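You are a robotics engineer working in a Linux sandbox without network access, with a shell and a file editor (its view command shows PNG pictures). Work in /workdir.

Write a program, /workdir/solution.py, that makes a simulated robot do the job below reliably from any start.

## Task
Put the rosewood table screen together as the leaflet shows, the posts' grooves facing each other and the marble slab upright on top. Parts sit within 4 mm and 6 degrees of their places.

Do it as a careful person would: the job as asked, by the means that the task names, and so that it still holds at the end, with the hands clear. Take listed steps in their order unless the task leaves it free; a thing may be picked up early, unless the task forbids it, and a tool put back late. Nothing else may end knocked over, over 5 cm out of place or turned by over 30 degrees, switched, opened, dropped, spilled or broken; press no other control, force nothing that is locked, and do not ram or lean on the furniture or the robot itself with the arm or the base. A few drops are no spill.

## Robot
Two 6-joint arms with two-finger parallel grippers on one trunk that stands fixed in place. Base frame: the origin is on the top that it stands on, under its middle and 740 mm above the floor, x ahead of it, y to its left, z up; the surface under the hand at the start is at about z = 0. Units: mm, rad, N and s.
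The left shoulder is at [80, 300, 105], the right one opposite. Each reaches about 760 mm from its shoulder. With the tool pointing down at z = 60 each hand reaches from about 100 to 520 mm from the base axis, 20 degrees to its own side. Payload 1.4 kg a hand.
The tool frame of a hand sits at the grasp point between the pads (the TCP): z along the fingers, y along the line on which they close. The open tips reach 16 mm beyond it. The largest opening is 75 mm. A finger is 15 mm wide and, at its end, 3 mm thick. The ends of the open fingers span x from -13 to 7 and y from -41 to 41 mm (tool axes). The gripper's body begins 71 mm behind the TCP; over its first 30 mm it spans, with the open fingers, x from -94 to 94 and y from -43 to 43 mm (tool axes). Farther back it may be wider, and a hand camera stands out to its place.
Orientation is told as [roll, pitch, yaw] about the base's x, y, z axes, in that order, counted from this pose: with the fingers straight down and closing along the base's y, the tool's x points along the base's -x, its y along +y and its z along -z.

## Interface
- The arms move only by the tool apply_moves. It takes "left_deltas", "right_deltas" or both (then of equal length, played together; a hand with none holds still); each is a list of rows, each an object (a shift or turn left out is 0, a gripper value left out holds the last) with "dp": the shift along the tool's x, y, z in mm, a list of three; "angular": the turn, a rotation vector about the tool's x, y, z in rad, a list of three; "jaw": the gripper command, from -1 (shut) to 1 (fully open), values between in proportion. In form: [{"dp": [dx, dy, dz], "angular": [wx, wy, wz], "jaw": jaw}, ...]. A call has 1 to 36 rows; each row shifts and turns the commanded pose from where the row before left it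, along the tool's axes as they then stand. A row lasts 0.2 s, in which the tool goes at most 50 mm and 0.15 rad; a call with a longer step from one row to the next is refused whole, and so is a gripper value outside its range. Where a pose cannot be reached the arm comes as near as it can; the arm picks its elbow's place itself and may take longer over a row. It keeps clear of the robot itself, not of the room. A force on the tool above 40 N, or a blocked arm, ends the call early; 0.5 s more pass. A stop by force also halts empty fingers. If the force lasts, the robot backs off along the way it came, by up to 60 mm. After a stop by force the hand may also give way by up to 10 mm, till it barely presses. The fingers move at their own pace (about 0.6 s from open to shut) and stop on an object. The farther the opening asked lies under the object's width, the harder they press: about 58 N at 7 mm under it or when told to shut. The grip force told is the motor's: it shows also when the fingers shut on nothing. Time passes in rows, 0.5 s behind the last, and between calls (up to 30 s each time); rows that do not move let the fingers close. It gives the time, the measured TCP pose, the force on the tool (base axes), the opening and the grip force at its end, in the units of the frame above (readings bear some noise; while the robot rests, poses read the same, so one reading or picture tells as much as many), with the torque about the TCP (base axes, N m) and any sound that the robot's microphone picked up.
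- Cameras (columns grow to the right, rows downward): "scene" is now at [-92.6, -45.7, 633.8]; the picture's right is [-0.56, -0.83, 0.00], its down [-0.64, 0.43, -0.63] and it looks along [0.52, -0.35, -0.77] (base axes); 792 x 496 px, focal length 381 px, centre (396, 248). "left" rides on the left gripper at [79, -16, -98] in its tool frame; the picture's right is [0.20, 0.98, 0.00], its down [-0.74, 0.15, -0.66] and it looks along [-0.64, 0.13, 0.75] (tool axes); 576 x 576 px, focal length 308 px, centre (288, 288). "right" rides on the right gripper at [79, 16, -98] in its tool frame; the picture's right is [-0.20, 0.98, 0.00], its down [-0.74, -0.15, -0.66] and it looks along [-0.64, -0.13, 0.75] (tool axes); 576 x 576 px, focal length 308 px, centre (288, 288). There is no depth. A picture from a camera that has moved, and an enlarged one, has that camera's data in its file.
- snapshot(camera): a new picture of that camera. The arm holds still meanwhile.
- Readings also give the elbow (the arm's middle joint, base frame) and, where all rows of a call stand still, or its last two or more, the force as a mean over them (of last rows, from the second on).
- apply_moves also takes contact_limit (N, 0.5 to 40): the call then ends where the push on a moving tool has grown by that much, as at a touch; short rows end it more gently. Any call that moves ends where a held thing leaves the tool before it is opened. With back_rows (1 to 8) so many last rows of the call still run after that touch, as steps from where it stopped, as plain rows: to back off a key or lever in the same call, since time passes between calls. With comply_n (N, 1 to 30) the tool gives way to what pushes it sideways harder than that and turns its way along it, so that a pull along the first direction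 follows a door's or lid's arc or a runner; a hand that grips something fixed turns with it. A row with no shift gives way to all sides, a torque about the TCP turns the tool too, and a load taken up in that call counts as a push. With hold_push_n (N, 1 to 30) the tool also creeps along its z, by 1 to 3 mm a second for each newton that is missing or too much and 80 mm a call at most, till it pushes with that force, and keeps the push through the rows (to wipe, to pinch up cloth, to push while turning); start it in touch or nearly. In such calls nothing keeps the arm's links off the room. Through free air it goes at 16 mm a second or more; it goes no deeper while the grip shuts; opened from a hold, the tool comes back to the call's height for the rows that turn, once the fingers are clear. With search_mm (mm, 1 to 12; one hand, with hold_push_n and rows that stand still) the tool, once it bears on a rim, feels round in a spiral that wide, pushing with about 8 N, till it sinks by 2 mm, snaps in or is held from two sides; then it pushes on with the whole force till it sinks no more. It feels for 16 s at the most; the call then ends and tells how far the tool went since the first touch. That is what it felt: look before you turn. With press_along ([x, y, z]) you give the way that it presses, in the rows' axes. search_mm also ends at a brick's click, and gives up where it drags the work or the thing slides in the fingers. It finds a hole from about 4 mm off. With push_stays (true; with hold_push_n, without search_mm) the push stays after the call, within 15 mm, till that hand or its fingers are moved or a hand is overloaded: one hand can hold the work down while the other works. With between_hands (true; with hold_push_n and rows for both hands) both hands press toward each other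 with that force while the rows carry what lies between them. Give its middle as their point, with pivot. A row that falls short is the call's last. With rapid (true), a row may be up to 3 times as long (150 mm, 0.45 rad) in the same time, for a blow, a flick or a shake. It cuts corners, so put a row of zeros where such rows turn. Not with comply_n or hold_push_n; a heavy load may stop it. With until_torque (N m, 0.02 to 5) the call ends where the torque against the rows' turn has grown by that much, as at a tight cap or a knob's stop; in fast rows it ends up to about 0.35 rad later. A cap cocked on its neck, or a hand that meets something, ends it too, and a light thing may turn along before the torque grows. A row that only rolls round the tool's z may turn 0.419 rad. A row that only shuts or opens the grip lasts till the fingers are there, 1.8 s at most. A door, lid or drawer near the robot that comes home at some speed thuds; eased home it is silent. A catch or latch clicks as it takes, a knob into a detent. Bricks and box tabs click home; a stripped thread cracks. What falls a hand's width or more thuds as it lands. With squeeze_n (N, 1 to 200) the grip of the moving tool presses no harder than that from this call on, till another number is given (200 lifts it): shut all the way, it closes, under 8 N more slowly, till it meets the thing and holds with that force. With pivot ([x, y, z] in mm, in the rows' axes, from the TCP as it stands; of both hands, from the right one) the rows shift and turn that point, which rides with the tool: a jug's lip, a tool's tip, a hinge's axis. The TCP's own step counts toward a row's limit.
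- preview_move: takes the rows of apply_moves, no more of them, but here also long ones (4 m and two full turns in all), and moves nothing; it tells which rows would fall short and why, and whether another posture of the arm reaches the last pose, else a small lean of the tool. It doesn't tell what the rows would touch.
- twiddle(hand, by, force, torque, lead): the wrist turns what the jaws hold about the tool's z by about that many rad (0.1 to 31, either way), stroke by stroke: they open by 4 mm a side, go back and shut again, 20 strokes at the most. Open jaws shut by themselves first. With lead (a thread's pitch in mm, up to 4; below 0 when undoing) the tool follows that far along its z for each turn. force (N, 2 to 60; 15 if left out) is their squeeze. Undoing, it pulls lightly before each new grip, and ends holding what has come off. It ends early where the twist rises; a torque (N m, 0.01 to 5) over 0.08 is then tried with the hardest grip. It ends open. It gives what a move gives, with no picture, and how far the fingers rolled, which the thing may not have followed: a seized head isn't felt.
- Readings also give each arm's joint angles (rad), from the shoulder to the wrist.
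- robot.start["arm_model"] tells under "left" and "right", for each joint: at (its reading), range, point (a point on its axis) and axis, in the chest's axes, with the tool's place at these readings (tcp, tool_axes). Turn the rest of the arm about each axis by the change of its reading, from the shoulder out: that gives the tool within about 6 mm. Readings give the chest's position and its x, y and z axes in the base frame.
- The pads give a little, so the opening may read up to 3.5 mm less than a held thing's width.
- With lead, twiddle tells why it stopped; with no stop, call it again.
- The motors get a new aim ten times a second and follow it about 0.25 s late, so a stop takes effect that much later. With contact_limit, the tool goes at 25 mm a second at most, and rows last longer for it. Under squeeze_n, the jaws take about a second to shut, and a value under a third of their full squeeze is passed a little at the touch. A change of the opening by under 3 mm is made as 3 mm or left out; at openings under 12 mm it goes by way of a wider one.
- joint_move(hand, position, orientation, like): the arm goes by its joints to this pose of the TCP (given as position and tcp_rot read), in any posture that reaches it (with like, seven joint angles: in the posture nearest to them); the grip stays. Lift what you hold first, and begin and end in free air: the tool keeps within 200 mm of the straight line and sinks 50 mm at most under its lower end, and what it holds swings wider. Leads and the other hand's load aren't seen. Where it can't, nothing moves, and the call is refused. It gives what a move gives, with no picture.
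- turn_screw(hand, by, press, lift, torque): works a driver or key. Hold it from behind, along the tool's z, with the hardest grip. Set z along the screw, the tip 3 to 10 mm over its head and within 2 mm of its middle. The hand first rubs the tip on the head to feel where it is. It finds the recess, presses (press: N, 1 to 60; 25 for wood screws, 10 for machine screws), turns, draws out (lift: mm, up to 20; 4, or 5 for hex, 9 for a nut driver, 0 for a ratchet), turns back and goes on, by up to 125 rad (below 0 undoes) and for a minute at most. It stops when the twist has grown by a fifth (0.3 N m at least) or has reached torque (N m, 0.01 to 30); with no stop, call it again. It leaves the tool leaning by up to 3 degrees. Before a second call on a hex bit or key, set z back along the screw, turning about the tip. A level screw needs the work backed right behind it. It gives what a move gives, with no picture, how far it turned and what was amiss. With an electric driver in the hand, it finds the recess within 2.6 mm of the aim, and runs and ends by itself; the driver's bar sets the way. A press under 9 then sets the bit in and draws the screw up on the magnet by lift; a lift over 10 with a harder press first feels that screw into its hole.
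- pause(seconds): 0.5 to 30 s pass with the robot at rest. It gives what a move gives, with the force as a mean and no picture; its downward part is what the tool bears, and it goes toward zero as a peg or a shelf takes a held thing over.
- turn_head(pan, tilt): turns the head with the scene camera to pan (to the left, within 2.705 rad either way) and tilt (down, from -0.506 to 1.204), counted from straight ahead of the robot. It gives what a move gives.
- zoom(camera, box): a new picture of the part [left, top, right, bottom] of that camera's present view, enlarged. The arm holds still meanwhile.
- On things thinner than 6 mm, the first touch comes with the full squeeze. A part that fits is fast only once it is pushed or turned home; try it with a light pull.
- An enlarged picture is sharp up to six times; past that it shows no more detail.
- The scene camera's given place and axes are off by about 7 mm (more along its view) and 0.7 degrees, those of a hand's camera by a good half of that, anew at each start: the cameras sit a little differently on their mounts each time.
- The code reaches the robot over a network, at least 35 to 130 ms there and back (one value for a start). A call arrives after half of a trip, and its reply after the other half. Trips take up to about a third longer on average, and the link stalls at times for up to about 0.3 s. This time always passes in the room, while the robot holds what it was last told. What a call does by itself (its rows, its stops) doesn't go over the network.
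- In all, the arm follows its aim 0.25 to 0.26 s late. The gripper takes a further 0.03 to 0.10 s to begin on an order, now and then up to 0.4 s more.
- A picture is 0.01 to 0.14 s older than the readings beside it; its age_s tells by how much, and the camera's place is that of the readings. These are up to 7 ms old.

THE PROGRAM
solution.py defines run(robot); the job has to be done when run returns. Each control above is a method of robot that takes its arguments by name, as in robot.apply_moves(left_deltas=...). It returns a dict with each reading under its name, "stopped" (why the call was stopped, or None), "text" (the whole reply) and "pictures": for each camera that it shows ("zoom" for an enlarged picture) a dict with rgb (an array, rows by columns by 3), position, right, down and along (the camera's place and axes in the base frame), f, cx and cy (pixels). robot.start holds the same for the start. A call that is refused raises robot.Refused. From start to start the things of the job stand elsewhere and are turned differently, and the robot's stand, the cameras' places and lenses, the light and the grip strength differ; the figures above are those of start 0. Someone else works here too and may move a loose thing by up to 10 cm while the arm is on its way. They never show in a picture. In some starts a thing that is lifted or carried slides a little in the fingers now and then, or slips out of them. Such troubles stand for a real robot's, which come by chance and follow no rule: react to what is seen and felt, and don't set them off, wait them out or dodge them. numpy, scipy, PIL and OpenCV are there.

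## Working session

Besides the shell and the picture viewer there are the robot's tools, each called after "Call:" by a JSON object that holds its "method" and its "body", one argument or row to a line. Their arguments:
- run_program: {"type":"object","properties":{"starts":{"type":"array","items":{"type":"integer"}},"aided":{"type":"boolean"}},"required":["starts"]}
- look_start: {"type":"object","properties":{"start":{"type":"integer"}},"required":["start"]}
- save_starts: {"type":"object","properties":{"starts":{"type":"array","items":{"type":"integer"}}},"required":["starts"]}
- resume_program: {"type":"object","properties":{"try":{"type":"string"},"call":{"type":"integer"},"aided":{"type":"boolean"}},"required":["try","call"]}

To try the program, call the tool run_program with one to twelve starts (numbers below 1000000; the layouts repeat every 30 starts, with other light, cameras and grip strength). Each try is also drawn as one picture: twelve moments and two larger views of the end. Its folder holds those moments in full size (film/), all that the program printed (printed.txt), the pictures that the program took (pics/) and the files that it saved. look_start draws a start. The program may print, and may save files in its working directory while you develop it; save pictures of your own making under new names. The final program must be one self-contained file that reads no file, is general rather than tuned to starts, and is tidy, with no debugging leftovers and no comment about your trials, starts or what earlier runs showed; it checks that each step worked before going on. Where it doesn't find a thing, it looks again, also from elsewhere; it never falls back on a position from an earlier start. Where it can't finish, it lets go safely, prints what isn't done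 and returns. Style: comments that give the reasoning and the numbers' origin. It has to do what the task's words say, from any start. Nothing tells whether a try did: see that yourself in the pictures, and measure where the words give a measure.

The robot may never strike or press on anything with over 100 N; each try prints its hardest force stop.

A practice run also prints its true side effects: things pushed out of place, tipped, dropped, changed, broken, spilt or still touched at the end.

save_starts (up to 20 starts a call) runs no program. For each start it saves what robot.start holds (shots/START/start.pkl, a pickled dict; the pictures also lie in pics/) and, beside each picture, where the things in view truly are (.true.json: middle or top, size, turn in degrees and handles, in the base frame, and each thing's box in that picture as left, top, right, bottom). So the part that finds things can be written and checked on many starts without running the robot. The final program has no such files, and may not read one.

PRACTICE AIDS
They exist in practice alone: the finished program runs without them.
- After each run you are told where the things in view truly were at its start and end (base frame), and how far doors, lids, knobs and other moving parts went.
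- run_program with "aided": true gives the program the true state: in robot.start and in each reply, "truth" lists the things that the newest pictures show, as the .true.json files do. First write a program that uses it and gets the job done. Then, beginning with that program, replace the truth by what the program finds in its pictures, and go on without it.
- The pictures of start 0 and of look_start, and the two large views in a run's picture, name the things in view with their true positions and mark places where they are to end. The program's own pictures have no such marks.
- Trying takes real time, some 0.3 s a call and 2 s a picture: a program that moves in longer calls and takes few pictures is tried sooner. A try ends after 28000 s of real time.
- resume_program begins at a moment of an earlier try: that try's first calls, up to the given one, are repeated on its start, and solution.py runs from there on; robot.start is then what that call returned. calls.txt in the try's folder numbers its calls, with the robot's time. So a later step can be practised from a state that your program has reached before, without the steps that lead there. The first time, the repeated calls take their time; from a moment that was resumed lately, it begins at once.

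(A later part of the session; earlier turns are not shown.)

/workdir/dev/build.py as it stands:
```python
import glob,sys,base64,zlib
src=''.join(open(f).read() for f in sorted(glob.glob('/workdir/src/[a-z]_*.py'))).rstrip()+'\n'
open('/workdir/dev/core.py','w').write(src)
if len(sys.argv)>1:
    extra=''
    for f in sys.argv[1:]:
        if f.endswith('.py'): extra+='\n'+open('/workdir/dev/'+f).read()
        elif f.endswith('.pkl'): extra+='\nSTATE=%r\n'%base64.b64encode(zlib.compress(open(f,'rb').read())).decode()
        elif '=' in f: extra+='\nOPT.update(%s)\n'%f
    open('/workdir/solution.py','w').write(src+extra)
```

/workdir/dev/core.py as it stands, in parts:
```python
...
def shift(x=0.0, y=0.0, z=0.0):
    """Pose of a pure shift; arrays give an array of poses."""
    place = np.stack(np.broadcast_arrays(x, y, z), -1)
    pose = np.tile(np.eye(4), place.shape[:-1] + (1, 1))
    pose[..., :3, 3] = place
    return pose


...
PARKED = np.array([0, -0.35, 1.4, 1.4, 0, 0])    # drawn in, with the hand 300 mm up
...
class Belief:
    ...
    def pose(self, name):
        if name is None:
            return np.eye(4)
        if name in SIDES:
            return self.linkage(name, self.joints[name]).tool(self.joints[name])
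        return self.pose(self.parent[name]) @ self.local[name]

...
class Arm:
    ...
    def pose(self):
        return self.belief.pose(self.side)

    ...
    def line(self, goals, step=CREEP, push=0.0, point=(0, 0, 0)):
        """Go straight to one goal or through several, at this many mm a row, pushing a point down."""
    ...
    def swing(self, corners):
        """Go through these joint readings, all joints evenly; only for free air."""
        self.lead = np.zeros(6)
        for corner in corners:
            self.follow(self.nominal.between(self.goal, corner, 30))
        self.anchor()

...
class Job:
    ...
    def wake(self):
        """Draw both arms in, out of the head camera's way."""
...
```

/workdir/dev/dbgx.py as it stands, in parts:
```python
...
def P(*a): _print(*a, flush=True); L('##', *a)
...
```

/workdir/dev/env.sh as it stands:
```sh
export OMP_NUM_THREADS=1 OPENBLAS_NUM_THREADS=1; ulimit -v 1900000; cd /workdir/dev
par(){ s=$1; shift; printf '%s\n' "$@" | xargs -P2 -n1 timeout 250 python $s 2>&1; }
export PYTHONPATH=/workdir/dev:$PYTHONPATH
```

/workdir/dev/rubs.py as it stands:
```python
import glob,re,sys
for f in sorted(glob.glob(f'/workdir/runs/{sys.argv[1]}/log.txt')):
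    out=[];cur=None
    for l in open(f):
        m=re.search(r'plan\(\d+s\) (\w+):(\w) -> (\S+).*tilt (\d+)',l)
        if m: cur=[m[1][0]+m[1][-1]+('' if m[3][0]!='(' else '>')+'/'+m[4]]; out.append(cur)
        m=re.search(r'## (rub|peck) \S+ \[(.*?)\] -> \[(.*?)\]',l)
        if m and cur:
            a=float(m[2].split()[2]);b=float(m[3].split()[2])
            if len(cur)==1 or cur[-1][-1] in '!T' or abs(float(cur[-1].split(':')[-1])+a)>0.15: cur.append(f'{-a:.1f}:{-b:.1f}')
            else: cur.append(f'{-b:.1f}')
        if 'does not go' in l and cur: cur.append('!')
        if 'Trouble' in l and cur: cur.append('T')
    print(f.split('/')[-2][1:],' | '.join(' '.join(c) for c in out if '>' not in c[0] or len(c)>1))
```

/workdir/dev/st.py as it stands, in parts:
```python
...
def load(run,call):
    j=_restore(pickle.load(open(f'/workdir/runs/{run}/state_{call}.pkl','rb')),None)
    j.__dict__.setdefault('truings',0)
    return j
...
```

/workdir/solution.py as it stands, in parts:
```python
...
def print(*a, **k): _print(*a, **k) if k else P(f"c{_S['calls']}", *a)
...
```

```bash
cd /workdir/dev; . ./env.sh; cat lg; cat dbg.py | head -150; ls ../runs | tail -20; ls ../runs/028_start70 | head -50
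```

```text
#!/bin/bash
# lg RUN_START FROM TO [extra grep -v]
f=$(ls -d /workdir/runs/0*$1/log.txt | head -1)
grep -v -E "swing|\]   at |ways|learn miss${4:+|$4}" $f | awk -F'[][]' -v a=$2 -v b=$3 '$2+0>=a && $2+0<=b' | cut -c1-160 | sed -E 's/ +/ /g; s/\[ /[/g'

# ======================= development appendix =======================
import pickle as _pk, time as _tm, traceback as _tb, base64 as _b64, zlib as _zl, sys as _sys
np.set_printoptions(precision=1, suppress=True, linewidth=220)
_LOG = open('log.txt', 'w'); _S = dict(calls=0, n=0, t0=_tm.time(), truth=None, t=0, pics=0)
OPT = dict(overlay=True, maxsteps=99)
def L(*a): print(f"[{_S['calls']}]", *a, file=_LOG, flush=True)
_print = print
def P(*a): _print(*a, flush=True); L('##', *a)
def print(*a, **k): _print(*a, **k) if k else P(f"c{_S['calls']}", *a)
def tw(T): return untwist(T) * [1, 1, 1, 1 / DEG, 1 / DEG, 1 / DEG]
class _Robot:
    def __init__(s, r): s.r = r; s.start = r.start; s.Refused = r.Refused
    def __getattr__(s, n):
        f = getattr(s.r, n)
        def g(**k):
            _S['calls'] += 1; r = f(**k); _S['t'] = r.get('t', _S['t'])
            if n in ('zoom', 'snapshot'): _S['pics'] += 1
            if r.get('truth'): _S['truth'] = r['truth']
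            if r.get('stopped'): L('## STOP', n, r['stopped'])
            _S['last'] = r if 'right_ft_force' in r else _S.get('last')
            for key in r:
                if 'sound' in key and r[key]: P('SOUND', r[key])
            return r
        return g
def _overlay(view, members, pose, others, text, size=400):
    edges, _ = visible_edges(view, members, pose, others)
    px = view.project(apply(pose, edges.points)); im = (255 * (view.rgb / 255) ** 0.7).astype(np.uint8)
    if len(px): lo = px.min(0) - 25; hi = px.max(0) + 25; c = (lo + hi) / 2; h = max(hi - lo) / 2
    else: c = view.size / 2; h = max(view.size) / 2
    s = size / (2 * h); M = np.array([[s, 0, size / 2 - s * c[0]], [0, s, size / 2 - s * c[1]]])
    im = cv2.warpAffine(im, M, (size, size), flags=cv2.INTER_CUBIC)
    for p, w in zip(px, edges.weights):
        q = M @ [*p, 1]; cv2.circle(im, (int(round(q[0])), int(round(q[1]))), 0, (0, 255, 0) if w == 1 else (0, 255, 255), 1)
    cv2.putText(im, text, (3, 12), 0, 0.42, (255, 255, 0), 1)
    return im
_OV = []
def _wrap(cls, name):
    def deco(f):
        o = getattr(cls, name); setattr(cls, name, lambda s, *a, **k: f(o, s, *a, **k))
    return deco
@_wrap(Eyes, 'fit')
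def _(o, s, view, name, *a, **k):
    f = o(s, view, name, *a, **k); _S.setdefault('fits', []).append((name, f, s.belief.relative(view.camera, name)[0], s.model(view, name))); return f
def _report(view, res, taken=None):
    fits = _S.pop('fits', []); good = [x for x in fits if x[1]]
    if not good: return
    name, f, exp, (mem, oth) = max(good, key=lambda x: x[1].support if res == 'id' or str(res).startswith('risen') else 2 * (x[1] is taken) + (x is fits[0]))
    txt = f"{len(_OV)} c{_S['calls']} {view.camera[0]} {name} {res}{'-MOVED' if taken else ''} " + '/'.join(f'{x[1].support:.2f}' for x in good) + f' sh{f.shown:.2f}'
    L('  fit', txt, 'f', round(view.focal), tw(inverse(exp) @ f.pose))
    _OV.append(cv2.imencode('.jpg', _overlay(view, mem, f.pose, oth, txt)[..., ::-1], [1, 90])[1])
@_wrap(Eyes, 'recognise')
def _(o, s, view, name, *a, **k):
    _S.pop('fits', None); _S['taken'] = None; r = o(s, view, name, *a, **k); _report(view, r, _S['taken']); return r
_outdoes = outdoes
def outdoes(view, a, b):
    r = _outdoes(view, a, b)
    if r: _S['taken'] = a
    return r
_slide_of = slide_of
def slide_of(*a):
    r = _slide_of(*a)
    if r: L('## slab slid', r)
    return r
@_wrap(Job, 'progress')
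def _(o, s):
    r = o(s)
    if s.belief.parent.get('slab') == 'stand' and _S.get('prog') != _S['calls']:
        _S['prog'] = _S['calls']; L('## offsets', *[f"{n}{(s.belief.local[n] @ [*shape_of(n).centre, 1] - SEATS[k] @ [*shape_of(n).centre, 1])[:3]}" for k, n in r[0].items() if kind_of(n) in ('post', 'slab')])
    return r
@_wrap(Eyes, 'credit')
def _(o, s, view, name, fit):
    r = o(s, view, name, fit); L(f'    credit {name} support {fit.support:.2f} match {_S["match"]:.2f} size {fit.edges.weights.sum():.0f} -> {r:.0f}'); return r
_colour_match = colour_match
def colour_match(*a):
    _S['match'] = _colour_match(*a); return _S['match']
@_wrap(Eyes, 'view')
def _(o, s, *a, **k):
    _S['view'] = o(s, *a, **k); return _S['view']
@_wrap(Eyes, 'identify')
def _(o, s, *a, **k):
    _S.pop('fits', None); r = o(s, *a, **k); _report(_S['view'], 'id'); return r
_OBS = []
@_wrap(Belief, 'observe')
def _(o, s, observer, name, measured, information):
    if observer: _OBS.append(dict(call=_S['calls'], observer=observer, name=name, measured=measured, information=information, parent=s.parent[name], local=s.local[name], cam=s.local[observer],
                     head=s.local.get('head'), joints=dict(s.joints), lag=dict(s.lag), load=dict(s.load)))
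    return o(s, observer, name, measured, information)
@_wrap(Arm, 'learn')
def _(o, s, goal, *a):
    L('    learn miss', s.miss(goal), 'lead', s.lead * 1000); return o(s, goal, *a)
@_wrap(Job, 'rub')
def _(o, s, arm, hand, point, hop, radius):
    m = arm.miss(hand, point); r = o(s, arm, hand, point, hop, radius); L('## rub', np.abs(radius).max().round(1), m, '->', arm.miss(hand, point)); _S['seq'][-1] += '*'; return r
@_wrap(Arm, 'line')
def _(o, s, goals, *a, **k):
    r = o(s, goals, *a, **k); g = np.reshape(goals, (-1, 4, 4))[-1]
    L('   line to', g[:3, 3], 'miss', s.miss(g), 'F', np.array(_S['last'][s.side + '_ft_force']), 'w', round(s.opening(), 1)); return r
@_wrap(Arm, 'settle')
def _(o, s, goal, back, tol, point=(0, 0, 0)):
    r = o(s, goal, back, tol, point); L('   settled', s.miss(goal, point), 'rot', tw(inverse(s.pose()) @ goal)[3:], 'F', np.array(_S['last'][s.side + '_ft_force'])); return r
@_wrap(Arm, 'swing')
def _(o, s, q):
    r = o(s, q); q = q[-1]; L('   swing', s.side, q.round(2).tolist(), 'err mrad', (q - s.joints()) * 1000); return r
@_wrap(Arm, 'set_opening')
def _(o, s, w):
    r = o(s, w); L('   jaw', w, '->', s.opening()); return r
def _desc(m):
    h = m.goal @ m.grasp.pose
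    return f"{m.name}:{m.side[0]} -> {m.seat or (m.goal[:2, 3].round().tolist(), round(np.degrees(np.arctan2(m.goal[1, 0], m.goal[0, 0]))))} tilt {np.degrees(np.arccos(min(1,-h[2, 2]))):.0f} drop {m.drop}"
@_wrap(Planner, 'next_move')
def _(o, s, *a, **k):
    t = _tm.time(); m = o(s, *a, **k)
    L(f"## c{_S['calls']} {_tm.time() - _S['t0']:.0f}s plan({_tm.time() - t:.0f}s)", m and _desc(m)); m and L('ways', m.ways); _S.setdefault('seq', []).append(m and m.name[0] + m.name[-1] + m.side[0] + ('' if m.seat else '>')); return m
@_wrap(Job, 'take_stock')
def _(o, s):
    if s.troubles > OPT.get('maxtroubles', 4): raise SystemError('max troubles')
    L('## take stock'); return o(s)
@_wrap(Job, 'way_down')
def _(o, s, name, spot):
    r = o(s, name, spot)
    if spot.parent == 'stand' and kind_of(name) in BARS: L('   tops', *[(s.belief.local[p] @ [4, 0, 125, 1])[:2] for p in s.posts()])
    return r
@_wrap(Eyes, 'has_risen')
def _(o, s, cam, name):
    _S.pop('fits', None); r = o(s, cam, name); _report(_S['view'], f'risen{r}'); return r
@_wrap(Job, 'step')
def _(o, s):
    _S['n'] += 1
    if _S['n'] > OPT['maxsteps'] or s.troubles > OPT.get('maxtroubles', 4): raise SystemError('max steps')
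    _save(s, f"state_{_S['calls']}.pkl")
    for n, T in s.belief.scene().items(): L('  at', n, (T @ [*shape_of(n).centre, 1])[:3], 'rel', tw(s.belief.local[n]))
    return o(s)
class _Pk(_pk.Pickler):
    def persistent_id(s, o):
        if isinstance(o, _Robot): return 'robot'
        if isinstance(o, np.ndarray) and o.ndim == 3 and o.size > 300000: return 'img'
        if isinstance(o, type) and o.__name__ in globals() and globals()[o.__name__] is o and o.__module__ == Job.__module__: return 'cls' + o.__name__
def _dump(o):
    if isinstance(o, _Robot): return ('@robot',)
    if isinstance(o, Belief) and _S.get('inb'): return ('@belief',)
    if type(o).__name__ in ('Job', 'Belief', 'Arm', 'Eyes', 'View', 'Room'):
        return ('@obj', type(o).__name__, {k: [] if k == 'failed' else _dump(v) for k, v in vars(o).items() if k not in ('rgb', 'channels', 'robot', 'belief', 'arms', 'nominal')})
    if isinstance(o, dict): return {k: _dump(v) if k != 'failed' else [] for k, v in o.items()}
    return o
def _load(o):
    if isinstance(o, tuple) and o and isinstance(o[0], str) and o[0] == '@obj':
        x = object.__new__(globals()[o[1]]); x.__dict__.update({k: _load(v) for k, v in o[2].items()}); return x
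    if isinstance(o, dict): return {k: _load(v) for k, v in o.items()}
    return o
026_start40
026_start41
026_start45
026_start47
027_start12
027_start20
027_start3
027_start8
028_start63
028_start66
028_start70
028_start71
028_start78
028_start87
029_start87
030_start87
031_start70
032_start70
033_start70
034_start70
calls.txt
film
film.png
log.txt
obs.pkl
ov.pkl
pics
printed.txt
solution.py
state_102.pkl
state_137.pkl
state_163.pkl
state_200.pkl
state_236.pkl
state_260.pkl
state_289.pkl
state_29.pkl
state_326.pkl
state_359.pkl
state_401.pkl
state_431.pkl
state_49.pkl
state_599.pkl
state_75.pkl
```

```bash
cd /workdir/dev; . ./env.sh; ./lg 28_start70 431 500 "fit" | head -70; python rubs.py '02[68]*' | tail -60
```

```text
[431] ## c431 595s plan(0s) bracket3:l -> bracket4 tilt 55 drop 0
[432] jaw 20 -> 20.3
[437] line to [123.4 115.3 72.9] miss [0.6 -0.5 2.1] F [-1.6 -0.8 2.1] w 20.3
[439] line to [123.2 115.6 62.9] miss [0.8 0.7 0.4] F [-0.9 -0.7 0.7] w 20.3
[439] settled [0.8 0.7 0.4] rot [-0.2 -0. 0.2] F [-0.9 -0.7 0.7]
[440] line to [123.2 115.6 50.9] miss [0.9 0.8 -0.4] F [-0.7 0.6 1.5] w 20.3
[441] jaw 0.0 -> 7.2
[442] line to [122. 114.8 76.6] miss [-0.3 -1.8 -0.2] F [0.2 -0.2 -2.8] w 7.2
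[443] line to [122. 114.8 84.6] miss [-0.6 -1.3 -1.2] F [0.5 0.3 -1.3] w 7.0
[450] line to [194.4 32.9 93.3] miss [0.8 0.4 1. ] F [2.5 2.5 -0.3] w 7.0
[452] line to [197.7 32.7 87.4] miss [-0.4 -0.4 0.5] F [0.7 -0.3 1.4] w 7.0
[452] settled [-0.3 -0.7 0.5] rot [0.1 -0.1 -0.4] F [0.7 -0.3 1.4]
[455] line to [198.4 33.1 87.4] miss [-0.4 -0.1 1.8] F [0.6 0.9 0.7] w 7.0
[455] settled [-0.3 -0.4 1.8] rot [0.4 -0.2 -0.1] F [0.6 0.9 0.7]
[456] line to [198.4 33.1 73.9] miss [0.4 0.4 0.7] F [-0.5 -0.6 0.3] w 7.0
[457] line to [198.4 33.1 62.9] miss [0.2 0.2 -7.8] F [0.6 -1.4 1.2] w 7.0
[458] line to [198.4 33.1 70.7] miss [6.1 -2.5 -1. ] F [-0.3 -3.3 0. ] w 7.0
[458] ## rub 1.6 [0. 0.4 -7.8] -> [7.6 -3.4 -8.6]
[459] line to [198.4 33.1 71.4] miss [6.3 -2.9 -0.3] F [0.4 -1.4 1.1] w 7.0
[459] ## rub 2.4 [7.6 -3.4 -8.6] -> [8.1 -4. -8.5]
[460] line to [198.4 33.1 71.4] miss [6.8 -3.2 -1.1] F [0.4 0.9 0. ] w 7.0
[460] ## rub 3.2 [8.1 -4. -8.5] -> [8.7 -4.3 -9.4]
[460] ## c460 The bracket3 does not go home.
[461] line to [191.6 36.3 90.7] miss [2. -1.1 -7.1] F [-0.1 0. -1.2] w 7.0
[464] line to [191.9 76.2 150.6] miss [0.7 -0.2 -8.4] F [0.2 -1.3 -1.2] w 7.0
[469] line to [194.6 33.7 93.4] miss [-0.7 -8. 1.8] F [0.7 2.7 0.2] w 7.0
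[471] line to [187.3 31.7 87.4] miss [-1. -6.4 -5.4] F [0.2 1.5 1.6] w 7.0
[472] line to [187.3 31.7 87.4] miss [-1.1 -6.4 -5.4] F [0. 0.6 2.3] w 7.0
[473] line to [187.3 31.7 87.4] miss [-1.1 -6.5 -5.4] F [0.7 1.2 1.4] w 7.0
[474] line to [187.3 31.7 87.4] miss [-0.6 -6.3 -4.7] F [0.6 -0.3 1.8] w 7.0
[474] settled [-0.8 -7.7 -4.7] rot [1.1 0.2 -1.2] F [0.6 -0.3 1.8]
[477] line to [184.4 26.1 87.2] miss [-4.4 -11.5 -3.9] F [0.6 1.5 0.7] w 7.0
[478] line to [184.4 26.1 87.2] miss [-4.4 -11.4 -3.9] F [-0.4 0.8 -0.9] w 7.0
[479] line to [184.4 26.1 87.2] miss [-4.4 -11.3 -4. ] F [0.6 1.7 0.4] w 7.0
[480] line to [184.4 26.1 87.2] miss [-4.4 -11.2 -4. ] F [0.3 1.6 0. ] w 7.0
[480] settled [-4.6 -12.6 -4.1] rot [-0.1 0.2 -2.3] F [0.3 1.6 0. ]
[481] line to [184.4 26.1 73.7] miss [-4.4 -11.2 -17.5] F [-0.1 1.8 0.7] w 7.0
[482] line to [184.4 26.1 91.3] miss [-4.4 -11.2 0. ] F [1. 1.6 0.8] w 7.0
[482] ## rub 1.6 [-4.6 -12.6 -17.6] -> [-4.6 -12.6 -17.6]
[483] line to [184.4 26.1 91.3] miss [-3.7 -10.8 3.3] F [-0.5 -2.5 0.7] w 7.0
[483] ## rub 2.4 [-4.6 -12.6 -17.6] -> [-3.8 -12.3 -14.4]
[484] line to [184.4 26.1 88.1] miss [-4.1 -10.6 0.5] F [-0.7 -1.9 -0.3] w 7.0
[484] ## rub 3.2 [-3.8 -12.3 -14.4] -> [-4.2 -12.1 -13.9]
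[485] line to [180.9 26.1 87.7] miss [-8.3 -10.2 -12. ] F [0.3 -0.5 0.9] w 7.0
[486] line to [180.9 26.1 87.7] miss [-8.3 -10.2 -12. ] F [0.4 0.6 0. ] w 7.0
[486] ## rub 2.4 [-7.7 -12.2 -13.9] -> [-10.2 -11.5 -26.3]
[487] line to [185.8 29.7 100. ] miss [-11.8 -6.5 -16.6] F [-0.6 -0.4 1.1] w 7.0
[488] line to [185.8 29.7 100. ] miss [-5.6 -7. -7.8] F [-1.6 -2.1 0. ] w 7.0
[488] ## rub 2.4 [-5.3 -7.9 -26.3] -> [-7.2 -8.6 -34.4]
[489] line to [185.9 22.7 108.1] miss [-10.2 -7.6 -14.7] F [-1.8 -2.1 0.3] w 7.0
[490] line to [185.9 22.7 108.1] miss [-5.3 -8. -7.3] F [-0.7 -1.4 -1.3] w 7.0
[490] ## rub 2.4 [-7.1 -15.6 -34.4] -> [-6.9 -9.9 -42. ]
[491] line to [181.8 30.6 115.8] miss [-7.6 -2. -16.8] F [0.2 0.3 1.6] w 7.0
[492] line to [181.8 30.6 115.8] miss [-4.9 -3.5 -8.9] F [-1.2 -1.1 -0.4] w 7.0
[492] ## rub 2.4 [-11.1 -2. -42. ] -> [-6.7 -4.8 -51.2]
[493] line to [182. 21.6 125. ] miss [-10.6 -6.6 -15.8] F [0.1 0.6 1.8] w 7.0
[494] line to [182. 21.6 125. ] miss [-3.6 -1.9 -8.7] F [-1.6 -3. 1. ] w 7.0
[494] ## rub 2.4 [-6.5 -13.8 -51.2] -> [-5.4 -3.1 -60.2]
[495] line to [188.9 26.2 134. ] miss [-5.6 1.2 -17.9] F [-0.6 0.1 1.4] w 7.0
[496] line to [188.9 26.2 134. ] miss [-3.4 -2.4 -8.4] F [-0.6 -2.9 0.7] w 7.0
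[496] ## rub 2.4 [1.5 1.5 -60.2] -> [-5.3 -3.6 -69. ]
[497] line to [177.9 26. 142.8] miss [-5.3 1.4 -15.8] F [-0.9 -1.5 0.6] w 7.0
[498] line to [177.9 26. 142.8] miss [-1.6 -2.3 -6. ] F [-1.3 -3.8 1. ] w 7.0
[498] ## rub 2.4 [-16.3 -3.9 -69. ] -> [-3.6 -3.4 -75.4]
[498] ## c498 The bracket3 does not go home.
[499] line to [179.5 28.3 151.8] miss [-4.6 -0.4 -14.1] F [0.8 1. -0.8] w 7.0
26_start33 p1/55 3.7:-10.3 | p2/55 | p2/48 5.5:-3.3 | b1/55 | b1/55 3.7:-5.7 | b2/55 | b3/0 | b4/0 | pl/30 | rl/30 | sb/82
26_start40 p1/63 | p1/48 | p2/63 3.4:-7.2 8.2:3.3 | p2/48 | b1/55 | b2/55 4.0:-3.1 5.0:4.5 | b3/0 10.6:11.3 11.3 11.4 11.5 11.3 11.2 11.3 11.0 6.6 10.8 ! 10.7:11.3 11.4 11.2 11.3 11.1 11.2 11.6 11.4 5.9 1.0 8.4:8.7 8.5 8.6 | b4/0 | pl/22 T T T T
26_start41 p1/63 | p2/63 10.4:-2.7 7.2:2.5 | p2/48 3.0:-6.5 | b1/55 | b1/55 5.3:5.0 5.2 5.3 5.4 5.2 -4.6 5.5:3.0 | b2/48 3.3:-7.2 | b3/55 3.2:-7.9 | b4/55 4.8:-2.1 | pl/30 | rl/30 | sb/70
26_start45 sd>/0 T | p2/63 T | p2/72 4.4:-7.5 | p2/48 | p1/63 | p1/48 3.2:2.5 8.9:2.5 | b1/10 | b2>/0 T T T T T T T T T T T
26_start47 rl>/40 T | p2/63 | p1/72 T | p1/63 3.5:-7.7 5.6:2.6 | p1/48 7.5:-1.2 | b1/55 3.4:-5.9 | b2/50 3.3:2.9 13.9:13.8 13.6 13.8 ! 12.0:12.7 T 12.8:12.6 12.5 12.5 ! T | b3/55 | b4>/18 T T T T T T T T T T
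28_start63 p2/55 3.1:-10.4 | p1/55 | p1/48 | b1/55 | b1/55 | b2/55 | b3/0 | b4/0 | pl/30 | rl/30 | sb/82 5.0:3.2 2.4
28_start66 p2/72 | p2/48 3.1:-8.4 | p1/63 | p1/48 | b1/55 | b2/55 | b3/0 3.2:1.7 | b4/0 | pl/22 | rl/30 | sb/58 4.8:3.9 -2.5
28_start70 p1/55 | p2/63 3.5:-5.8 8.9:2.7 | p2/48 | b1/55 | b2/0 | b3/55 7.8:8.6 8.5 9.4 ! 17.6:17.6 14.4 13.9 26.3 34.4 42.0 51.2 60.2 69.0 75.4 ! T T T | b3/20 T T
28_start71 p1/63 | p2/63 3.3:-9.5 8.8:2.3 | p2/48 | b1/55 | b1/55 3.7:-6.4 | b2/55 | b3/55 4.2:-6.4 | b4/55 3.9:-6.5 | pl/30 | rl/30 | sb/70 | sb/70 | sb/70
28_start78 p2/63 | p2/63 4.2:-9.2 | p1/55 3.4:-3.3 | p1/48 | b4/10 | b1/20 | b2/0 | b3/0 | pl/22 | rl/30 | sb/58
28_start87 sd>/0 T | p1/63 T | p1/63 T | p1/63 T
```

```bash
cd /workdir/dev; . ./env.sh; for r in 031 032 033 034; do echo == $r; head -c 1500 ../runs/${r}_start70/printed.txt; done; sed -n 455,460p ../runs/028_start70/calls.txt | cut -c1-300; cat ../src/c_body.py | sed -n 1,200p
```

```text
== 031
[192.9, 20.8, 88.3] [-0.078, -1.007, 0.058] [1.513, 0.016, 0.0, 2.126, 0.855, 2.573, 1.449]
(0, 0, -2) every row is in reach
(-2, 0, 0) every row is in reach
(0, -2, 0) every row is in reach
(0, 2, 0) every row is in reach
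(2, 0, 0) every row is in reach
(0, 0, 2) every row is in reach
== 032
left_position: [183.3, 27.0, 99.8]
left_tcp_rot: [-0.017, -1.004, 0.002]
left_ft_force: [-0.1, -1.0, 0.6]
left_wrist_torque: [0.02, 0.03, 0.05]
left_gripper_width: 7.0
left_gripper_force: 49.8
left_joint angles: [1.546, 0.01, 0.0, 2.079, 0.984, 2.574, 1.501]
left_elbow: [61.1, 276.9, 369.0]
left joints allow a turn about the tool's z of: [1.92, 0.0]
== 033
(0, 0, -2) every row is in reach
(-2, 0, 0) every row is in reach
(0, -2, 0) every row is in reach
left_position: [183.5, 26.9, 99.7]
left_tcp_rot: [-0.01, -1.003, -0.007]
left_ft_force: [0.0, 2.8, 0.6]
left_wrist_torque: [0.03, -0.01, 0.03]
left_gripper_width: 7.0
left_gripper_force: 49.7
left_joint angles: [1.546, 0.01, 0.0, 2.079, 0.983, 2.574, 1.494]
left_elbow: [61.1, 276.9, 369.0]
left joints allow a turn about the tool's z of: [1.92, 0.0]
== 034
{'name': 'screen stand', 'centre': [237.0, -43.0, 14.0], 'size': [184.0, 128.0, 28.0], 'yaw': -90.0, 'tilt': 0, 'foot_top_z': [0.0, 28.0]}
{'name': 'grooved post', 'centre': [237.0, -121.0, 82.0], 'size': [18.0, 20.0, 143.0], 'yaw': 90.0, 'tilt': 0, 'foot_top_z': [10.0, 153.0]}
{'name': 'grooved post', 'centre': [237.0, 34.0, 82.0], 'size': [18.0, 20.0, 143.0], 'yaw': -90.0, 'tilt': 1, 'foot_top_z': [10.0, 153.0]}
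{'name': 'carved bracket', 'centre': [208.0, 31.0, 67.0], 'size': [36.0, 8.0, 77.0], 'yaw': 180.0, 'tilt': 1, 'foot_top_z': [28.0, 105.0]}
{'name': 'carved bracket', 'centre': [272.0, -73.0, 18.0], 'size': [36.0, 8.0, 77.0], 'yaw': -2.0, 'tilt': 112, 'foot_top_z': [0.0, 37.0]}
{'name': 'carved bracket', 'centre': [208.0, -122.0, 53.0], 'size': [36.0, 8.0, 77.0], 'yaw': 179.0, 'tilt': 0, 'foot_top_z': [14.0, 91.0]}
[192.9, 21.0, 88.2] [-0.084, -1.014, 0.061]
[192.4, 21.4, 82.9] [-0.089, -1.009, 0.063]
{'name': 'screen stand', 'centre': [237.0, -43.0, 14.0], 'size': [184.0, 128.0, 28.0], 'yaw': -90.0, 'tilt': 0, 'foot_top_z': [0.0, 28.0]}
{'name': 'grooved post', 'centre': [237.0, -121.0, 82.0], 'size': [18.0, 20.0, 143.0], 'yaw': 90.0, 'tilt': 0, 'foot_top_z': [10.0, 153.0]}
{'name': 'grooved post', 'centre': [236.0, 34.0, 82.0], 'size': [18.0, 20.0, 143.0], 'yaw': -90.0, 'tilt': 0, 'foot_top_z': [10.0, 153.0]}
{'name': 'carved bracket', 'centre': [208.0, 35.0, 66.0], 'size': [36.0, 8.0, 77.0], 'yaw': -177.0, 'tilt': 6, 'foot_top_z': [27.0, 105.0]}
{'name': 'carved b455 665.2 s apply_moves
456 666.8 s apply_moves
457 668.0 s apply_moves
458 672.2 s apply_moves
459 677.6 s apply_moves
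460 683.0 s apply_moves
# ---------------------------------------------------------------------------------------------
# The robot's body.  Link lengths and joint ranges are those of robot.start["arm_model"]; the
# angles here are counted as yaw, shoulder, elbow, wrist pitch, wrist side and roll.
# ---------------------------------------------------------------------------------------------

SIDES = ('right', 'left')
WIDEST = 75.0
JOINT_LOW = np.array([-2.58, -1.536, 0.035, -1.536, -1.536, -2.059])
JOINT_HIGH = np.array([2.58, 2.059, 3.054, 1.536, 1.536, 2.059])
JOINT_AXES = (Z, Y, Y, Y, X, Z)
SHOULDER, UPPER_ARM, FOREARM, WRIST_DROP = (20.0, 105.0), 264.0, (245.0, 60.0), 74.0
WRIST_TO_TCP = np.array([44.0, 0, 166.25])
PARKED = np.array([0, -0.35, 1.4, 1.4, 0, 0])    # drawn in, with the hand 300 mm up
GUARDED_FOOT = ((117, 42), (86, 82))    # steps round a turret, as found with preview_move
FINGERS_DOWN = turn(Y, np.pi)    # the tool's orientation at roll, pitch and yaw 0


class Linkage:
    """An arm's kinematics, given where its base stands and what its joint readings are off by.

    Joint readings `q` and poses may also be arrays of them.
    """

    def __init__(self, side, base, offsets=0.0):
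        self.side, self.base, self.offsets = side, base, offsets

    def links(self, q):
        """Poses of turret, upper arm, forearm, the three wrist links and the tool."""
        q = q + self.offsets
        turret = self.base @ turn(Z, q[..., 0])
        upper = turret @ shift(SHOULDER[0], 0, SHOULDER[1]) @ turn(Y, q[..., 1])
        fore = upper @ shift(z=UPPER_ARM) @ turn(Y, q[..., 2] - np.pi / 2)
        pitch = fore @ shift(FOREARM[0], 0, FOREARM[1]) @ turn(Y, q[..., 3] - np.pi / 2)
        sway = pitch @ shift(z=-WRIST_DROP) @ turn(X, q[..., 4])
        roll = sway @ turn(Z, q[..., 5])
        return turret, upper, fore, pitch, sway, roll, roll @ FINGERS_DOWN @ shift(*WRIST_TO_TCP)

    def tool(self, q):
        return self.links(q)[-1]

    def joints(self, pose):
        """Joint readings for a pose of the tool; NaN where it is too near or too far."""
        pose = inverse(self.base) @ pose
        rotation = pose[..., :3, :3]
        x, y, z = np.moveaxis(pose[..., :3, 3] - rotation @ WRIST_TO_TCP, -1, 0)
        yaw = np.arctan2(y, x)
        cos, sin = np.cos(yaw)[..., None], np.sin(yaw)[..., None]
        outward = cos * rotation[..., 0, :] + sin * rotation[..., 1, :]
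        sideways = cos * rotation[..., 1, :] - sin * rotation[..., 0, :]
        sway = np.arcsin(np.clip(sideways[..., 2], -1, 1))
        pitch = np.arctan2(-outward[..., 2], -rotation[..., 2, 2])
        roll = np.arctan2(-sideways[..., 0], sideways[..., 1])
        out = np.hypot(x, y) - SHOULDER[0] + WRIST_DROP * np.sin(pitch)
        up = z - SHOULDER[1] + WRIST_DROP * np.cos(pitch)
        fore, span = np.hypot(*FOREARM), np.hypot(out, up)
        # Nearly stretched, or with the wrist close to the turret's axis, the arm is hard to steer.
        span = np.where((span < 0.985 * (UPPER_ARM + fore)) & (np.hypot(x, y) > 110), span, np.nan)
        at_shoulder = np.clip((UPPER_ARM ** 2 + span ** 2 - fore ** 2) / (2 * UPPER_ARM * span), -1, 1)
        at_elbow = np.clip((UPPER_ARM ** 2 + fore ** 2 - span ** 2) / (2 * UPPER_ARM * fore), -1, 1)
        shoulder = np.arctan2(out, up) - np.arccos(at_shoulder)
        elbow = np.pi - np.arccos(at_elbow) + np.arctan2(FOREARM[1], FOREARM[0])
        return np.stack([yaw, shoulder, elbow, pitch + np.pi - shoulder - elbow, sway, roll], -1) - self.offsets

    def between(self, start, goal, step, angle=0.12):
        """Joints from start (left out) to goal, so close that the tool keeps to step and angle."""
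        tools = self.tool(np.linspace(start, goal, 11))
        gaps = np.array([gap(a, b) for a, b in zip(tools, tools[1:])])
        return np.linspace(start, goal, int(10 * (gaps / [step, angle]).max()) + 2)[1:]

    def guarded(self, q):
        """For each row of q, whether the robot would refuse to bring the hand so near to itself."""
        near = q[:, 2] > 2.1    # only a folded arm gets there
        links = self.links(q[near])
        hand = apply(links[-1], hand_skin(self.side, 40)[::7])
        x, y, z = np.moveaxis((hand - links[1][:, None, :3, 3]) @ links[1][:, :3, :3], 2, 0)
        hits = (np.hypot(x, y) < 45) & (z < 230)
        x, y, z = np.moveaxis(apply(inverse(self.base), hand), 2, 0)
        for half_width, height in GUARDED_FOOT:
            hits |= (x < 56) & (np.abs(y) < half_width) & (z < height)
        near[near] = hits.any(1)
        return near

    def bodies(self, q, opening):
        """The moving bodies with their poses in the base frame."""
        links = self.links(q)
        return ([(body, links[-1] @ pose) for body, pose in hand_bodies(self.side, opening)]
                + [(body, links[link]) for link, body in LINKS.items()])


NOMINAL = {'right': Linkage('right', shift(60, -300)), 'left': Linkage('left', shift(60, 300))}


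def slack(q):
    """Angle to the nearest end of a joint's range; negative where the pose is out of reach."""
    return np.nan_to_num(np.minimum(q - JOINT_LOW, JOINT_HIGH - q).min(-1), nan=-1.0)


def leaning(azimuth, tilt, roll=0):
    """Tool whose fingers point down and, by the tilt, toward the azimuth (all in degrees).

    With roll 0 the camera is on the side opposite the azimuth: the low side, if tilt > 0.
    """
    return turn(Z, azimuth * DEG) @ turn(Y, -tilt * DEG) @ FINGERS_DOWN @ turn(Z, roll * DEG)


def finger_body(sign):
    """A finger in the tool frame, shut; from sections (z, x of the sloping back edge, thickness)."""
    pieces = (((17, -13, 3), (-10, -40, 9), (-28, -58, 16)),
              ((-28, -58, 16), (-44, -80, 32), (-50, -95, 33), (-60, -95, 33)))
    return Body([np.vstack([box((back, 6), (0, sign * thick), [z]) for z, back, thick in sections])
                 for sections in pieces], 5)


def camera_body(y):
    stalk = np.vstack([box([-20], (-4, 4), (-121, -111)), box([84], (y - 5, y + 5), (-109, -99))])
    return Body([stalk, rod((85, -105), 14.5, Y, (y - 12, y + 12))], 6)


# Outlines of the hand and the links, measured in pictures and rounded outward.
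FINGERS = {sign: finger_body(sign) for sign in (1, -1)}
PALM = Body([box((-95, 6), (-43, 43), (-75, -55)), box((-95, -70), (-14, 14), (-100, -75)),
             rod((-44, 0), 32, Z, (-190, -75))], 8)
CAMERAS = {'right': camera_body(17.5), 'left': camera_body(-17.5)}
TURRET = Body([rod((0, 0), 50, Z, (0, 140)), box((-32, 42), (-102, 102), (0, 8))], 30)
TRUNK = Body([rod((-5, 0), 58, Z, (0, 40)), rod((-15, 0), 45, Z, (0, 300))], 30)
LINKS = {1: Body([rod((0, 0), 38, Z, (-30, 230)), rod((0, UPPER_ARM), 44, Y, (-48, 48))], 25),
         2: Body([np.vstack([box((-25, 40), (-45, 45), (0, 80)), box([110], (-40, 40), (30, 90))]),
                  rod((0, FOREARM[1]), 34, X, (110, 280))], 25),
         3: Body([box((-38, 38), (-40, 40), (-74, 36)), rod((0, -WRIST_DROP), 37, X, (-40, 88))], 20)}


def hand_bodies(side, opening):
    """The bodies of a hand with their poses in the tool frame."""
    return ([(finger, shift(y=sign * opening / 2)) for sign, finger in FINGERS.items()]
            + [(PALM, np.eye(4)), (CAMERAS[side], np.eye(4))])


@functools.lru_cache(None)
def hand_skin(side, opening):
    return np.vstack([apply(pose, body.skin) for body, pose in hand_bodies(side, opening)])
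```

```bash
cd /workdir/dev; . ./env.sh; for f in ../runs/02[2-8]_start*/log.txt; do grep -A3 "does not go home" $f | grep -E "line to|go home" | head -6 | sed "s|^|$(echo $f | cut -d/ -f3) |" | cut -c1-130 | sed -E 's/ +/ /g'; done; grep -E "^\[4(5[0-9]|6[0-9])\]" ../runs/028_start70/log.txt | grep -E "swing|learn" | sed -E 's/ +/ /g'; cat /tmp/t5_all.txt | cut -c1-150
```

```text
022_start12 [179] ## c179 The post2 does not go home.
022_start12 [180] line to [ 202.4 -421. 114.2] miss [ 1.2 -0.4 1.6] F [-0.7 0. -1.6] w 17.0
022_start12 [182] line to [ 202.4 -421. 130.2] miss [ 1.2 -0.7 1.5] F [-2.6 -0.1 -3.4] w 17.0
022_start12 [203] ## c203 The post2 does not go home.
022_start12 [204] line to [ 204.4 -413.1 114.2] miss [ 1.3 -1.9 2. ] F [-0.8 -1. -2.2] w 17.0
022_start12 [206] line to [ 204.4 -413.1 130.2] miss [ 0.6 -1.7 1.1] F [-2.3 -0.1 -3.2] w 17.0
022_start6 [76] ## c76 The stand does not go home.
022_start6 [77] line to [255.6 77.5 51.9] miss [ 4.8 6.9 10.3] F [-0.6 0.1 -3.3] w 17.8
022_start6 [78] line to [255.6 77.5 59.9] miss [ 5.5 7.4 10.2] F [ 0. 0.2 -3.3] w 17.8
022_start6 [89] ## c89 The stand does not go home.
022_start6 [90] line to [246.5 76.4 52.2] miss [ 4.7 1.8 10.4] F [-0.5 -0.6 -1.3] w 17.8
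022_start6 [91] line to [246.5 76.4 60.2] miss [ 5. 2.6 13.3] F [ 0. -3.1 -3.3] w 17.8
023_start12 [257] ## c257 The post2 does not go home.
023_start12 [258] line to [ 187. -440.9 148.8] miss [ -0.5 3.6 -16. ] F [-0.2 0.7 -3. ] w 19.2
023_start12 [260] line to [ 187. -440.9 164.8] miss [ -0.5 4.9 -15.9] F [ 1.3 2.6 -3.7] w 19.2
023_start12 [428] ## c428 The bracket4 does not go home.
023_start12 [429] line to [ 218.6 -433.1 106.3] miss [ 2.1 -0.9 1.5] F [ 0.2 -0.5 -0.8] w 7.0
023_start12 [431] line to [ 236.3 -431.6 132.9] miss [2. 0.1 1.4] F [-2.1 0.1 -1. ] w 7.0
023_start15 [253] ## c253 The bracket1 does not go home.
023_start15 [254] line to [130.7 -11.7 42.1] miss [ 0.7 0.2 -13.2] F [-1.7 -0.8 9.9] w 7.4
023_start7 [589] ## c589 The slab does not go home.
023_start7 [590] line to [ 348.5 -234.9 317.1] miss [-0.8 -0.5 0.9] F [-1.7 -0.4 -5.7] w 13.6
023_start7 [592] line to [ 348.5 -234.9 333.1] miss [-0.7 -1.2 0. ] F [-2.1 -1.3 -7.6] w 13.6
023_start7 [622] ## c622 The slab does not go home.
023_start7 [623] line to [ 356.9 -238.1 319. ] miss [-1.2 2.5 2.2] F [-2.3 -0.9 -7.6] w 13.6
023_start7 [625] line to [ 356.9 -238.1 335. ] miss [-1.6 0.9 2.6] F [-0.3 -0.9 -4.1] w 13.6
025_start50 [529] ## c529 The slab does not go home.
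025_start50 [530] line to [ 315.7 -192.6 326.6] miss [-1.8 -2. 0.8] F [-0.4 -0.9 -5.3] w 13.3
025_start50 [533] line to [ 315.7 -192.6 342.6] miss [-1.5 -1.2 1. ] F [-1.7 -0.6 -7.1] w 13.3
026_start40 [454] ## c454 The bracket3 does not go home.
026_start40 [455] line to [ 268.6 -116.5 83.2] miss [0.1 2.6 1.1] F [-1.6 0.3 -2.5] w 7.3
026_start47 [378] ## c378 The bracket2 does not go home.
026_start47 [379] line to [ 270.6 -341.4 109.2] miss [-0.3 -2.1 0.2] F [-1.4 -0.1 -0.4] w 6.9
026_start47 [419] ## c419 The bracket2 does not go home.
028_start70 [460] ## c460 The bracket3 does not go home.
028_start70 [461] line to [191.6 36.3 90.7] miss [ 2. -1.1 -7.1] F [-0.1 0. -1.2] w 7.0
028_start70 [498] ## c498 The bracket3 does not go home.
028_start70 [499] line to [179.5 28.3 151.8] miss [ -4.6 -0.4 -14.1] F [ 0.8 1. -0.8] w 7.0
[452] learn miss [-0.4 -0.4 0.5] lead [0. 0. 0. 0. 0. 0.]
[455] learn miss [-0.4 -0.1 1.8] lead [-1.2 -1. 0.5 0.1 1.1 4.1]
[467] swing left [-1.5, -0.2, 2.04, 1.15, 0.99, 1.44] err mrad [ 2.6 5.8 -5.2 10.1 1.8 2.5]
1 27s 502MB 12 S:r>(360,-200,-30)t0 p2:rt55 p1:rt63 p1:rt48 b1:rt55 b2:rt55 b3:lt20 b4:l>(130,-40,-150)t10 b4:rt0 panel:rt22d8 rail:rt22 slab:rt58
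0 27s 536MB 14 S:r>(320,-300,-30)t0 p1:rt63 p2:r>(349,-514,43)t0 p2:rt55 p2:rt48 b1:rt55 b2:rt55 b3:r>(130,-70,150)t24 b3:rt0 b4:r>(130,-70,150)t24 b4
2 24s 449MB 14 S:r>(300,-180,180)t0 p2:rt55 p1:r>(205,-319,74)t18 p1:rt55 p1:rt48 b3:rt10 b4:rt10 b1:r>(100,-70,-165)t0 b1:rt0 b2:r>(130,-100,0)t24 b2
3 34s 465MB 13 S:r>(260,0,-90)t0 p1:rt63 p2:rt63 p2:rt48 b1:lt55 b2:lt48 b3:l>(160,50,-45)t24 b3:rt0 b4:l>(220,230,-90)t24 b4:lt0 panel:lt30d16 rail:r
4 41s 541MB 14 S:r>(300,-220,165)t0 p1:r>(158,-443,-127)t18 p1:rt55 p2:r>(323,-519,36)t0 p2:rt70 p2:rt48 b1:rt55 b2:rt55 b3:lt55 b4:r>(190,-10,150)t24
5 37s 524MB 13 S:r>(240,-100,-165)t0 p2:rt63 p2:rt48 p1:r>(336,-353,61)t18 p1:rt55 p1:rt48 b1:rt55 b2:rt55 b3:lt55 b4:lt55 panel:rt22d8 rail:rt30 slab
```

```bash
cd /workdir/dev; . ./env.sh; grep -n "preview_move" -B12 -A6 ../runs/031_start70/solution.py | tail -40; python - <<'E'
import json,glob
for s in (0,1,2,3,4,5):
    f=glob.glob(f'/workdir/shots/{s}/pics/*scene*.true.json') or glob.glob(f'/workdir/shots/{s}/*scene*.true.json')
    if f:
        d=json.load(open(f[0])); d=d if isinstance(d,list) else d.get('things',d)
        print(s,[(t['name'][:8],[round(x) for x in t.get('centre',t.get('middle'))][:2]) for t in d if 'brack' not in t['name']][:9])
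E
```

```text
347-# The robot's body.  Link lengths and joint ranges are those of robot.start["arm_model"]; the
348-# angles here are counted as yaw, shoulder, elbow, wrist pitch, wrist side and roll.
349-# ---------------------------------------------------------------------------------------------
350-
351-SIDES = ('right', 'left')
352-WIDEST = 75.0
353-JOINT_LOW = np.array([-2.58, -1.536, 0.035, -1.536, -1.536, -2.059])
354-JOINT_HIGH = np.array([2.58, 2.059, 3.054, 1.536, 1.536, 2.059])
355-JOINT_AXES = (Z, Y, Y, Y, X, Z)
356-SHOULDER, UPPER_ARM, FOREARM, WRIST_DROP = (20.0, 105.0), 264.0, (245.0, 60.0), 74.0
357-WRIST_TO_TCP = np.array([44.0, 0, 166.25])
358-PARKED = np.array([0, -0.35, 1.4, 1.4, 0, 0])    # drawn in, with the hand 300 mm up
359:GUARDED_FOOT = ((117, 42), (86, 82))    # steps round a turret, as found with preview_move
360-FINGERS_DOWN = turn(Y, np.pi)    # the tool's orientation at roll, pitch and yaw 0
361-
362-
363-class Linkage:
364-    """An arm's kinematics, given where its base stands and what its joint readings are off by.
365-
--
2777-            Job.withdraw = lambda s: None; Job.take_stock = _once
2778-    try: _run(R)
2779-    except Exception as e: P('EXC', repr(e)); L(_tb.format_exc()); isinstance(e, (Trouble, SystemError)) or print(''.join(_tb.format_tb(e.__traceback__)[-2:])[-400:])
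2780-    _pk.dump(_OV, open('ov.pkl', 'wb')); _pk.dump(_OBS, open('obs.pkl', 'wb'))
2781-    P(*_S.get('seq', [])); P(f"end calls {_S['calls']} pics {_S['pics']} real {_tm.time() - _S['t0']:.0f}s sim {_S['t']:.0f}s")
2782-
2783-def run(robot):
2784-    r = robot.start; side = 'left'
2785-    P(r['left_position'], r['left_tcp_rot'], r['left_joint angles'])
2786-    T = make_pose(Rotation.from_euler('xyz', r['left_tcp_rot']).as_matrix(), r['left_position']) @ FINGERS_DOWN
2787-    def rows(*d): return [{'dp': (T[:3, :3].T @ np.array(x, float)).tolist()} for x in d]
2788-    for d in ((0, 0, -2), (-2, 0, 0), (0, -2, 0), (0, 2, 0), (2, 0, 0), (0, 0, 2)):
2789:        P(d, robot.preview_move(left_deltas=rows(*[d] * 15))['text'][-230:][:200])
0 [('screen s', [209, -312]), ('grooved ', [225, -521]), ('grooved ', [335, -563]), ('carved p', [245, -65]), ('cross ra', [44, -519]), ('marble s', [289, -54]), ('large ca', [413, 260]), ('small bl', [306, 275]), ('column p', [328, 400])]
1 [('screen s', [229, -199]), ('grooved ', [340, -385]), ('grooved ', [280, -416]), ('carved p', [218, 48]), ('cross ra', [120, -441]), ('marble s', [256, 74]), ('small bl', [378, 275]), ('large ca', [413, 360]), ('small bl', [388, 210])]
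2 [('screen s', [247, -188]), ('grooved ', [194, -400]), ('grooved ', [252, -411]), ('carved p', [182, 43]), ('cross ra', [347, -389]), ('marble s', [228, 38]), ('large ca', [363, 360]), ('small bl', [328, 275]), ('small bl', [338, 210])]
3 [('screen s', [277, 34]), ('grooved ', [159, -185]), ('grooved ', [256, -196]), ('carved p', [323, 266]), ('cross ra', [348, -186]), ('marble s', [368, 274]), ('slotted ', [319, 266]), ('small bl', [338, 460]), ('small bl', [188, 489])]
4 [('screen s', [254, -291]), ('grooved ', [141, -495]), ('grooved ', [324, -572]), ('carved p', [333, -48]), ('cross ra', [407, -563]), ('marble s', [378, -37]), ('large ca', [413, 260]), ('small bl', [306, 275]), ('leaflet', [542, -257])]
5 [('screen s', [304, -107]), ('grooved ', [335, -412]), ('grooved ', [200, -392]), ('carved p', [379, 93]), ('cross ra', [346, -259]), ('marble s', [425, 98]), ('small bl', [378, 325]), ('small bl', [388, 260]), ('small bl', [306, 289])]
```

```bash
cd /workdir/dev; . ./env.sh; python - <<'E'
import pickle
o=pickle.load(open('../runs/028_start70/obs.pkl','rb'))
for x in o:
    if 449<=x['call']<=470 and x['name']=='stand': print(x['call'],x['joints']['left'].round(3).tolist())
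E
cat > x4.py <<'E'
def run(robot):
    job = Job(robot); job.wake(); arm = job.arms['left']
    q = np.array(QQ)
    arm.swing([np.r_[q[0], PARKED[1:]], q - [0, 0.3, 0, 0, 0, 0], q])
    start = arm.pose()
    def show(tag, r):
        P(tag, r['left_position'], r['left_joint angles'], r['left_ft_force'], 'aim', arm.aim[:3, 3], [l for l in r['text'].split('\n') if ':' not in l[:22] or 'allow' in l][:3])
    orig = arm.check
    def check(r): orig(r); show('', r)
    arm.check = check
    for z in (-13.5, -24.5, -35, -13.5, 0):
        arm.line(shift(z=z) @ start)
E

```

```text
449 [-1.51, -0.199, 2.037, 1.142, 0.989, 1.433]
451 [-1.523, -0.004, 2.082, 0.937, 0.991, 1.47]
453 [-1.506, 0.004, 2.1, 0.894, 0.99, 1.435]
454 [-1.509, 0.004, 2.098, 0.898, 0.991, 1.44]
468 [-1.511, -0.202, 2.042, 1.146, 0.993, 1.443]
470 [-1.522, -0.009, 2.092, 0.964, 1.003, 1.462]
```

```bash
cd /workdir/dev; . ./env.sh; sed -i 's/QQ/[-1.509, 0.004, 2.098, 0.898, 0.991, 1.44]/' x4.py; cat dbg.py x4.py > dbgx.py; python build.py dbgx.py
```

```text
(no output)
```

Call:
{"method": "run_program", "body": {
  "starts": [4],
  "aided": true
}}

```text
start 4: the program crashed; ended at 18 s after 13 calls; force stops 0; side effects: none; picture: runs/035_start4/film.png
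truly, at the start (base frame, mm): screen stand middle [254.0, -291.0, 14.0], turned 137.0 degrees; grooved post middle [141.0, -495.0, 9.0], turned 68.0 degrees; grooved post middle [324.0, -572.0, 9.0], turned 81.0 degrees; carved bracket middle [272.0, -1.0, 46.0], turned -166.0 degrees; carved bracket middle [282.0, -40.0, 46.0], turned -166.0 degrees; carved bracket middle [291.0, -79.0, 46.0], turned -166.0 degrees; carved bracket middle [301.0, -118.0, 46.0], turned -166.0 degrees; carved panel middle [333.0, -48.0, 25.0], turned -76.0 degrees; cross rail middle [407.0, -563.0, 8.0], turned -81.0 degrees; marble slab middle [378.0, -37.0, 89.0], turned -76.0 degrees; large cap block middle [413.0, 260.0, 18.0], turned -82.0 degrees; small block middle [306.0, 275.0, 11.0], turned -6.0 degrees; leaflet middle [542.0, -257.0, 133.0], turned -88.0 degrees; column plinth middle [328.0, 400.0, 69.0], turned -90.0 degrees; small block middle [378.0, 175.0, 11.0], turned 10.0 degrees; small block middle [306.0, 207.0, 11.0], turned -87.0 degrees
truly, at the end (base frame, mm): screen stand middle [254.0, -291.0, 14.0], turned 137.0 degrees; grooved post middle [141.0, -495.0, 9.0], turned 68.0 degrees; grooved post middle [324.0, -572.0, 9.0], turned 81.0 degrees; carved bracket middle [272.0, -1.0, 46.0], turned -166.0 degrees; carved bracket middle [282.0, -40.0, 46.0], turned -166.0 degrees; carved bracket middle [291.0, -79.0, 46.0], turned -166.0 degrees; carved bracket middle [301.0, -118.0, 46.0], turned -166.0 degrees; carved panel middle [333.0, -48.0, 25.0], turned -76.0 degrees; cross rail middle [407.0, -563.0, 8.0], turned -81.0 degrees; marble slab middle [378.0, -37.0, 89.0], turned -76.0 degrees; slotted holder middle [329.0, -49.0, 11.0], turned -76.0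 degrees; small block middle [306.0, 139.0, 11.0], turned -99.0 degrees; small block middle [388.0, 110.0, 11.0], turned -76.0 degrees; small block middle [306.0, 207.0, 11.0], turned -87.0 degrees; small block middle [378.0, 175.0, 11.0], turned 10.0 degrees; leaflet middle [542.0, -257.0, 133.0], turned -88.0 degrees
 [190.7, 19.6, 114.2] [1.511, -0.063, 0.0, 2.094, 0.892, 2.552, 1.431] [1.4, 0.7, 8.9] aim [189.7  19.4 101.4] ["left joints allow a turn about the tool's z of: [2.269, -0.524]"]
Traceback (most recent call last):
  File "solution.py", line 2793, in run
    arm.line(shift(z=z) @ start)
    ~~~~~~~~^^^^^^^^^^^^^^^^^^^^
  File "solution.py", line 2640, in <lambda>
    o = getattr(cls, name); setattr(cls, name, lambda s, *a, **k: f(o, s, *a, **k))
                                                                  ~^^^^^^^^^^^^^^^
  File "solution.py", line 2698, in _
    L('   line to', g[:3, 3], 'miss', s.miss(g), 'F', np.array(_S['last'][s.side + '_ft_force']), 'w', round(s.opening(), 1)); return r
                                                               ~~^^^^^^^^
KeyError: 'last'
```

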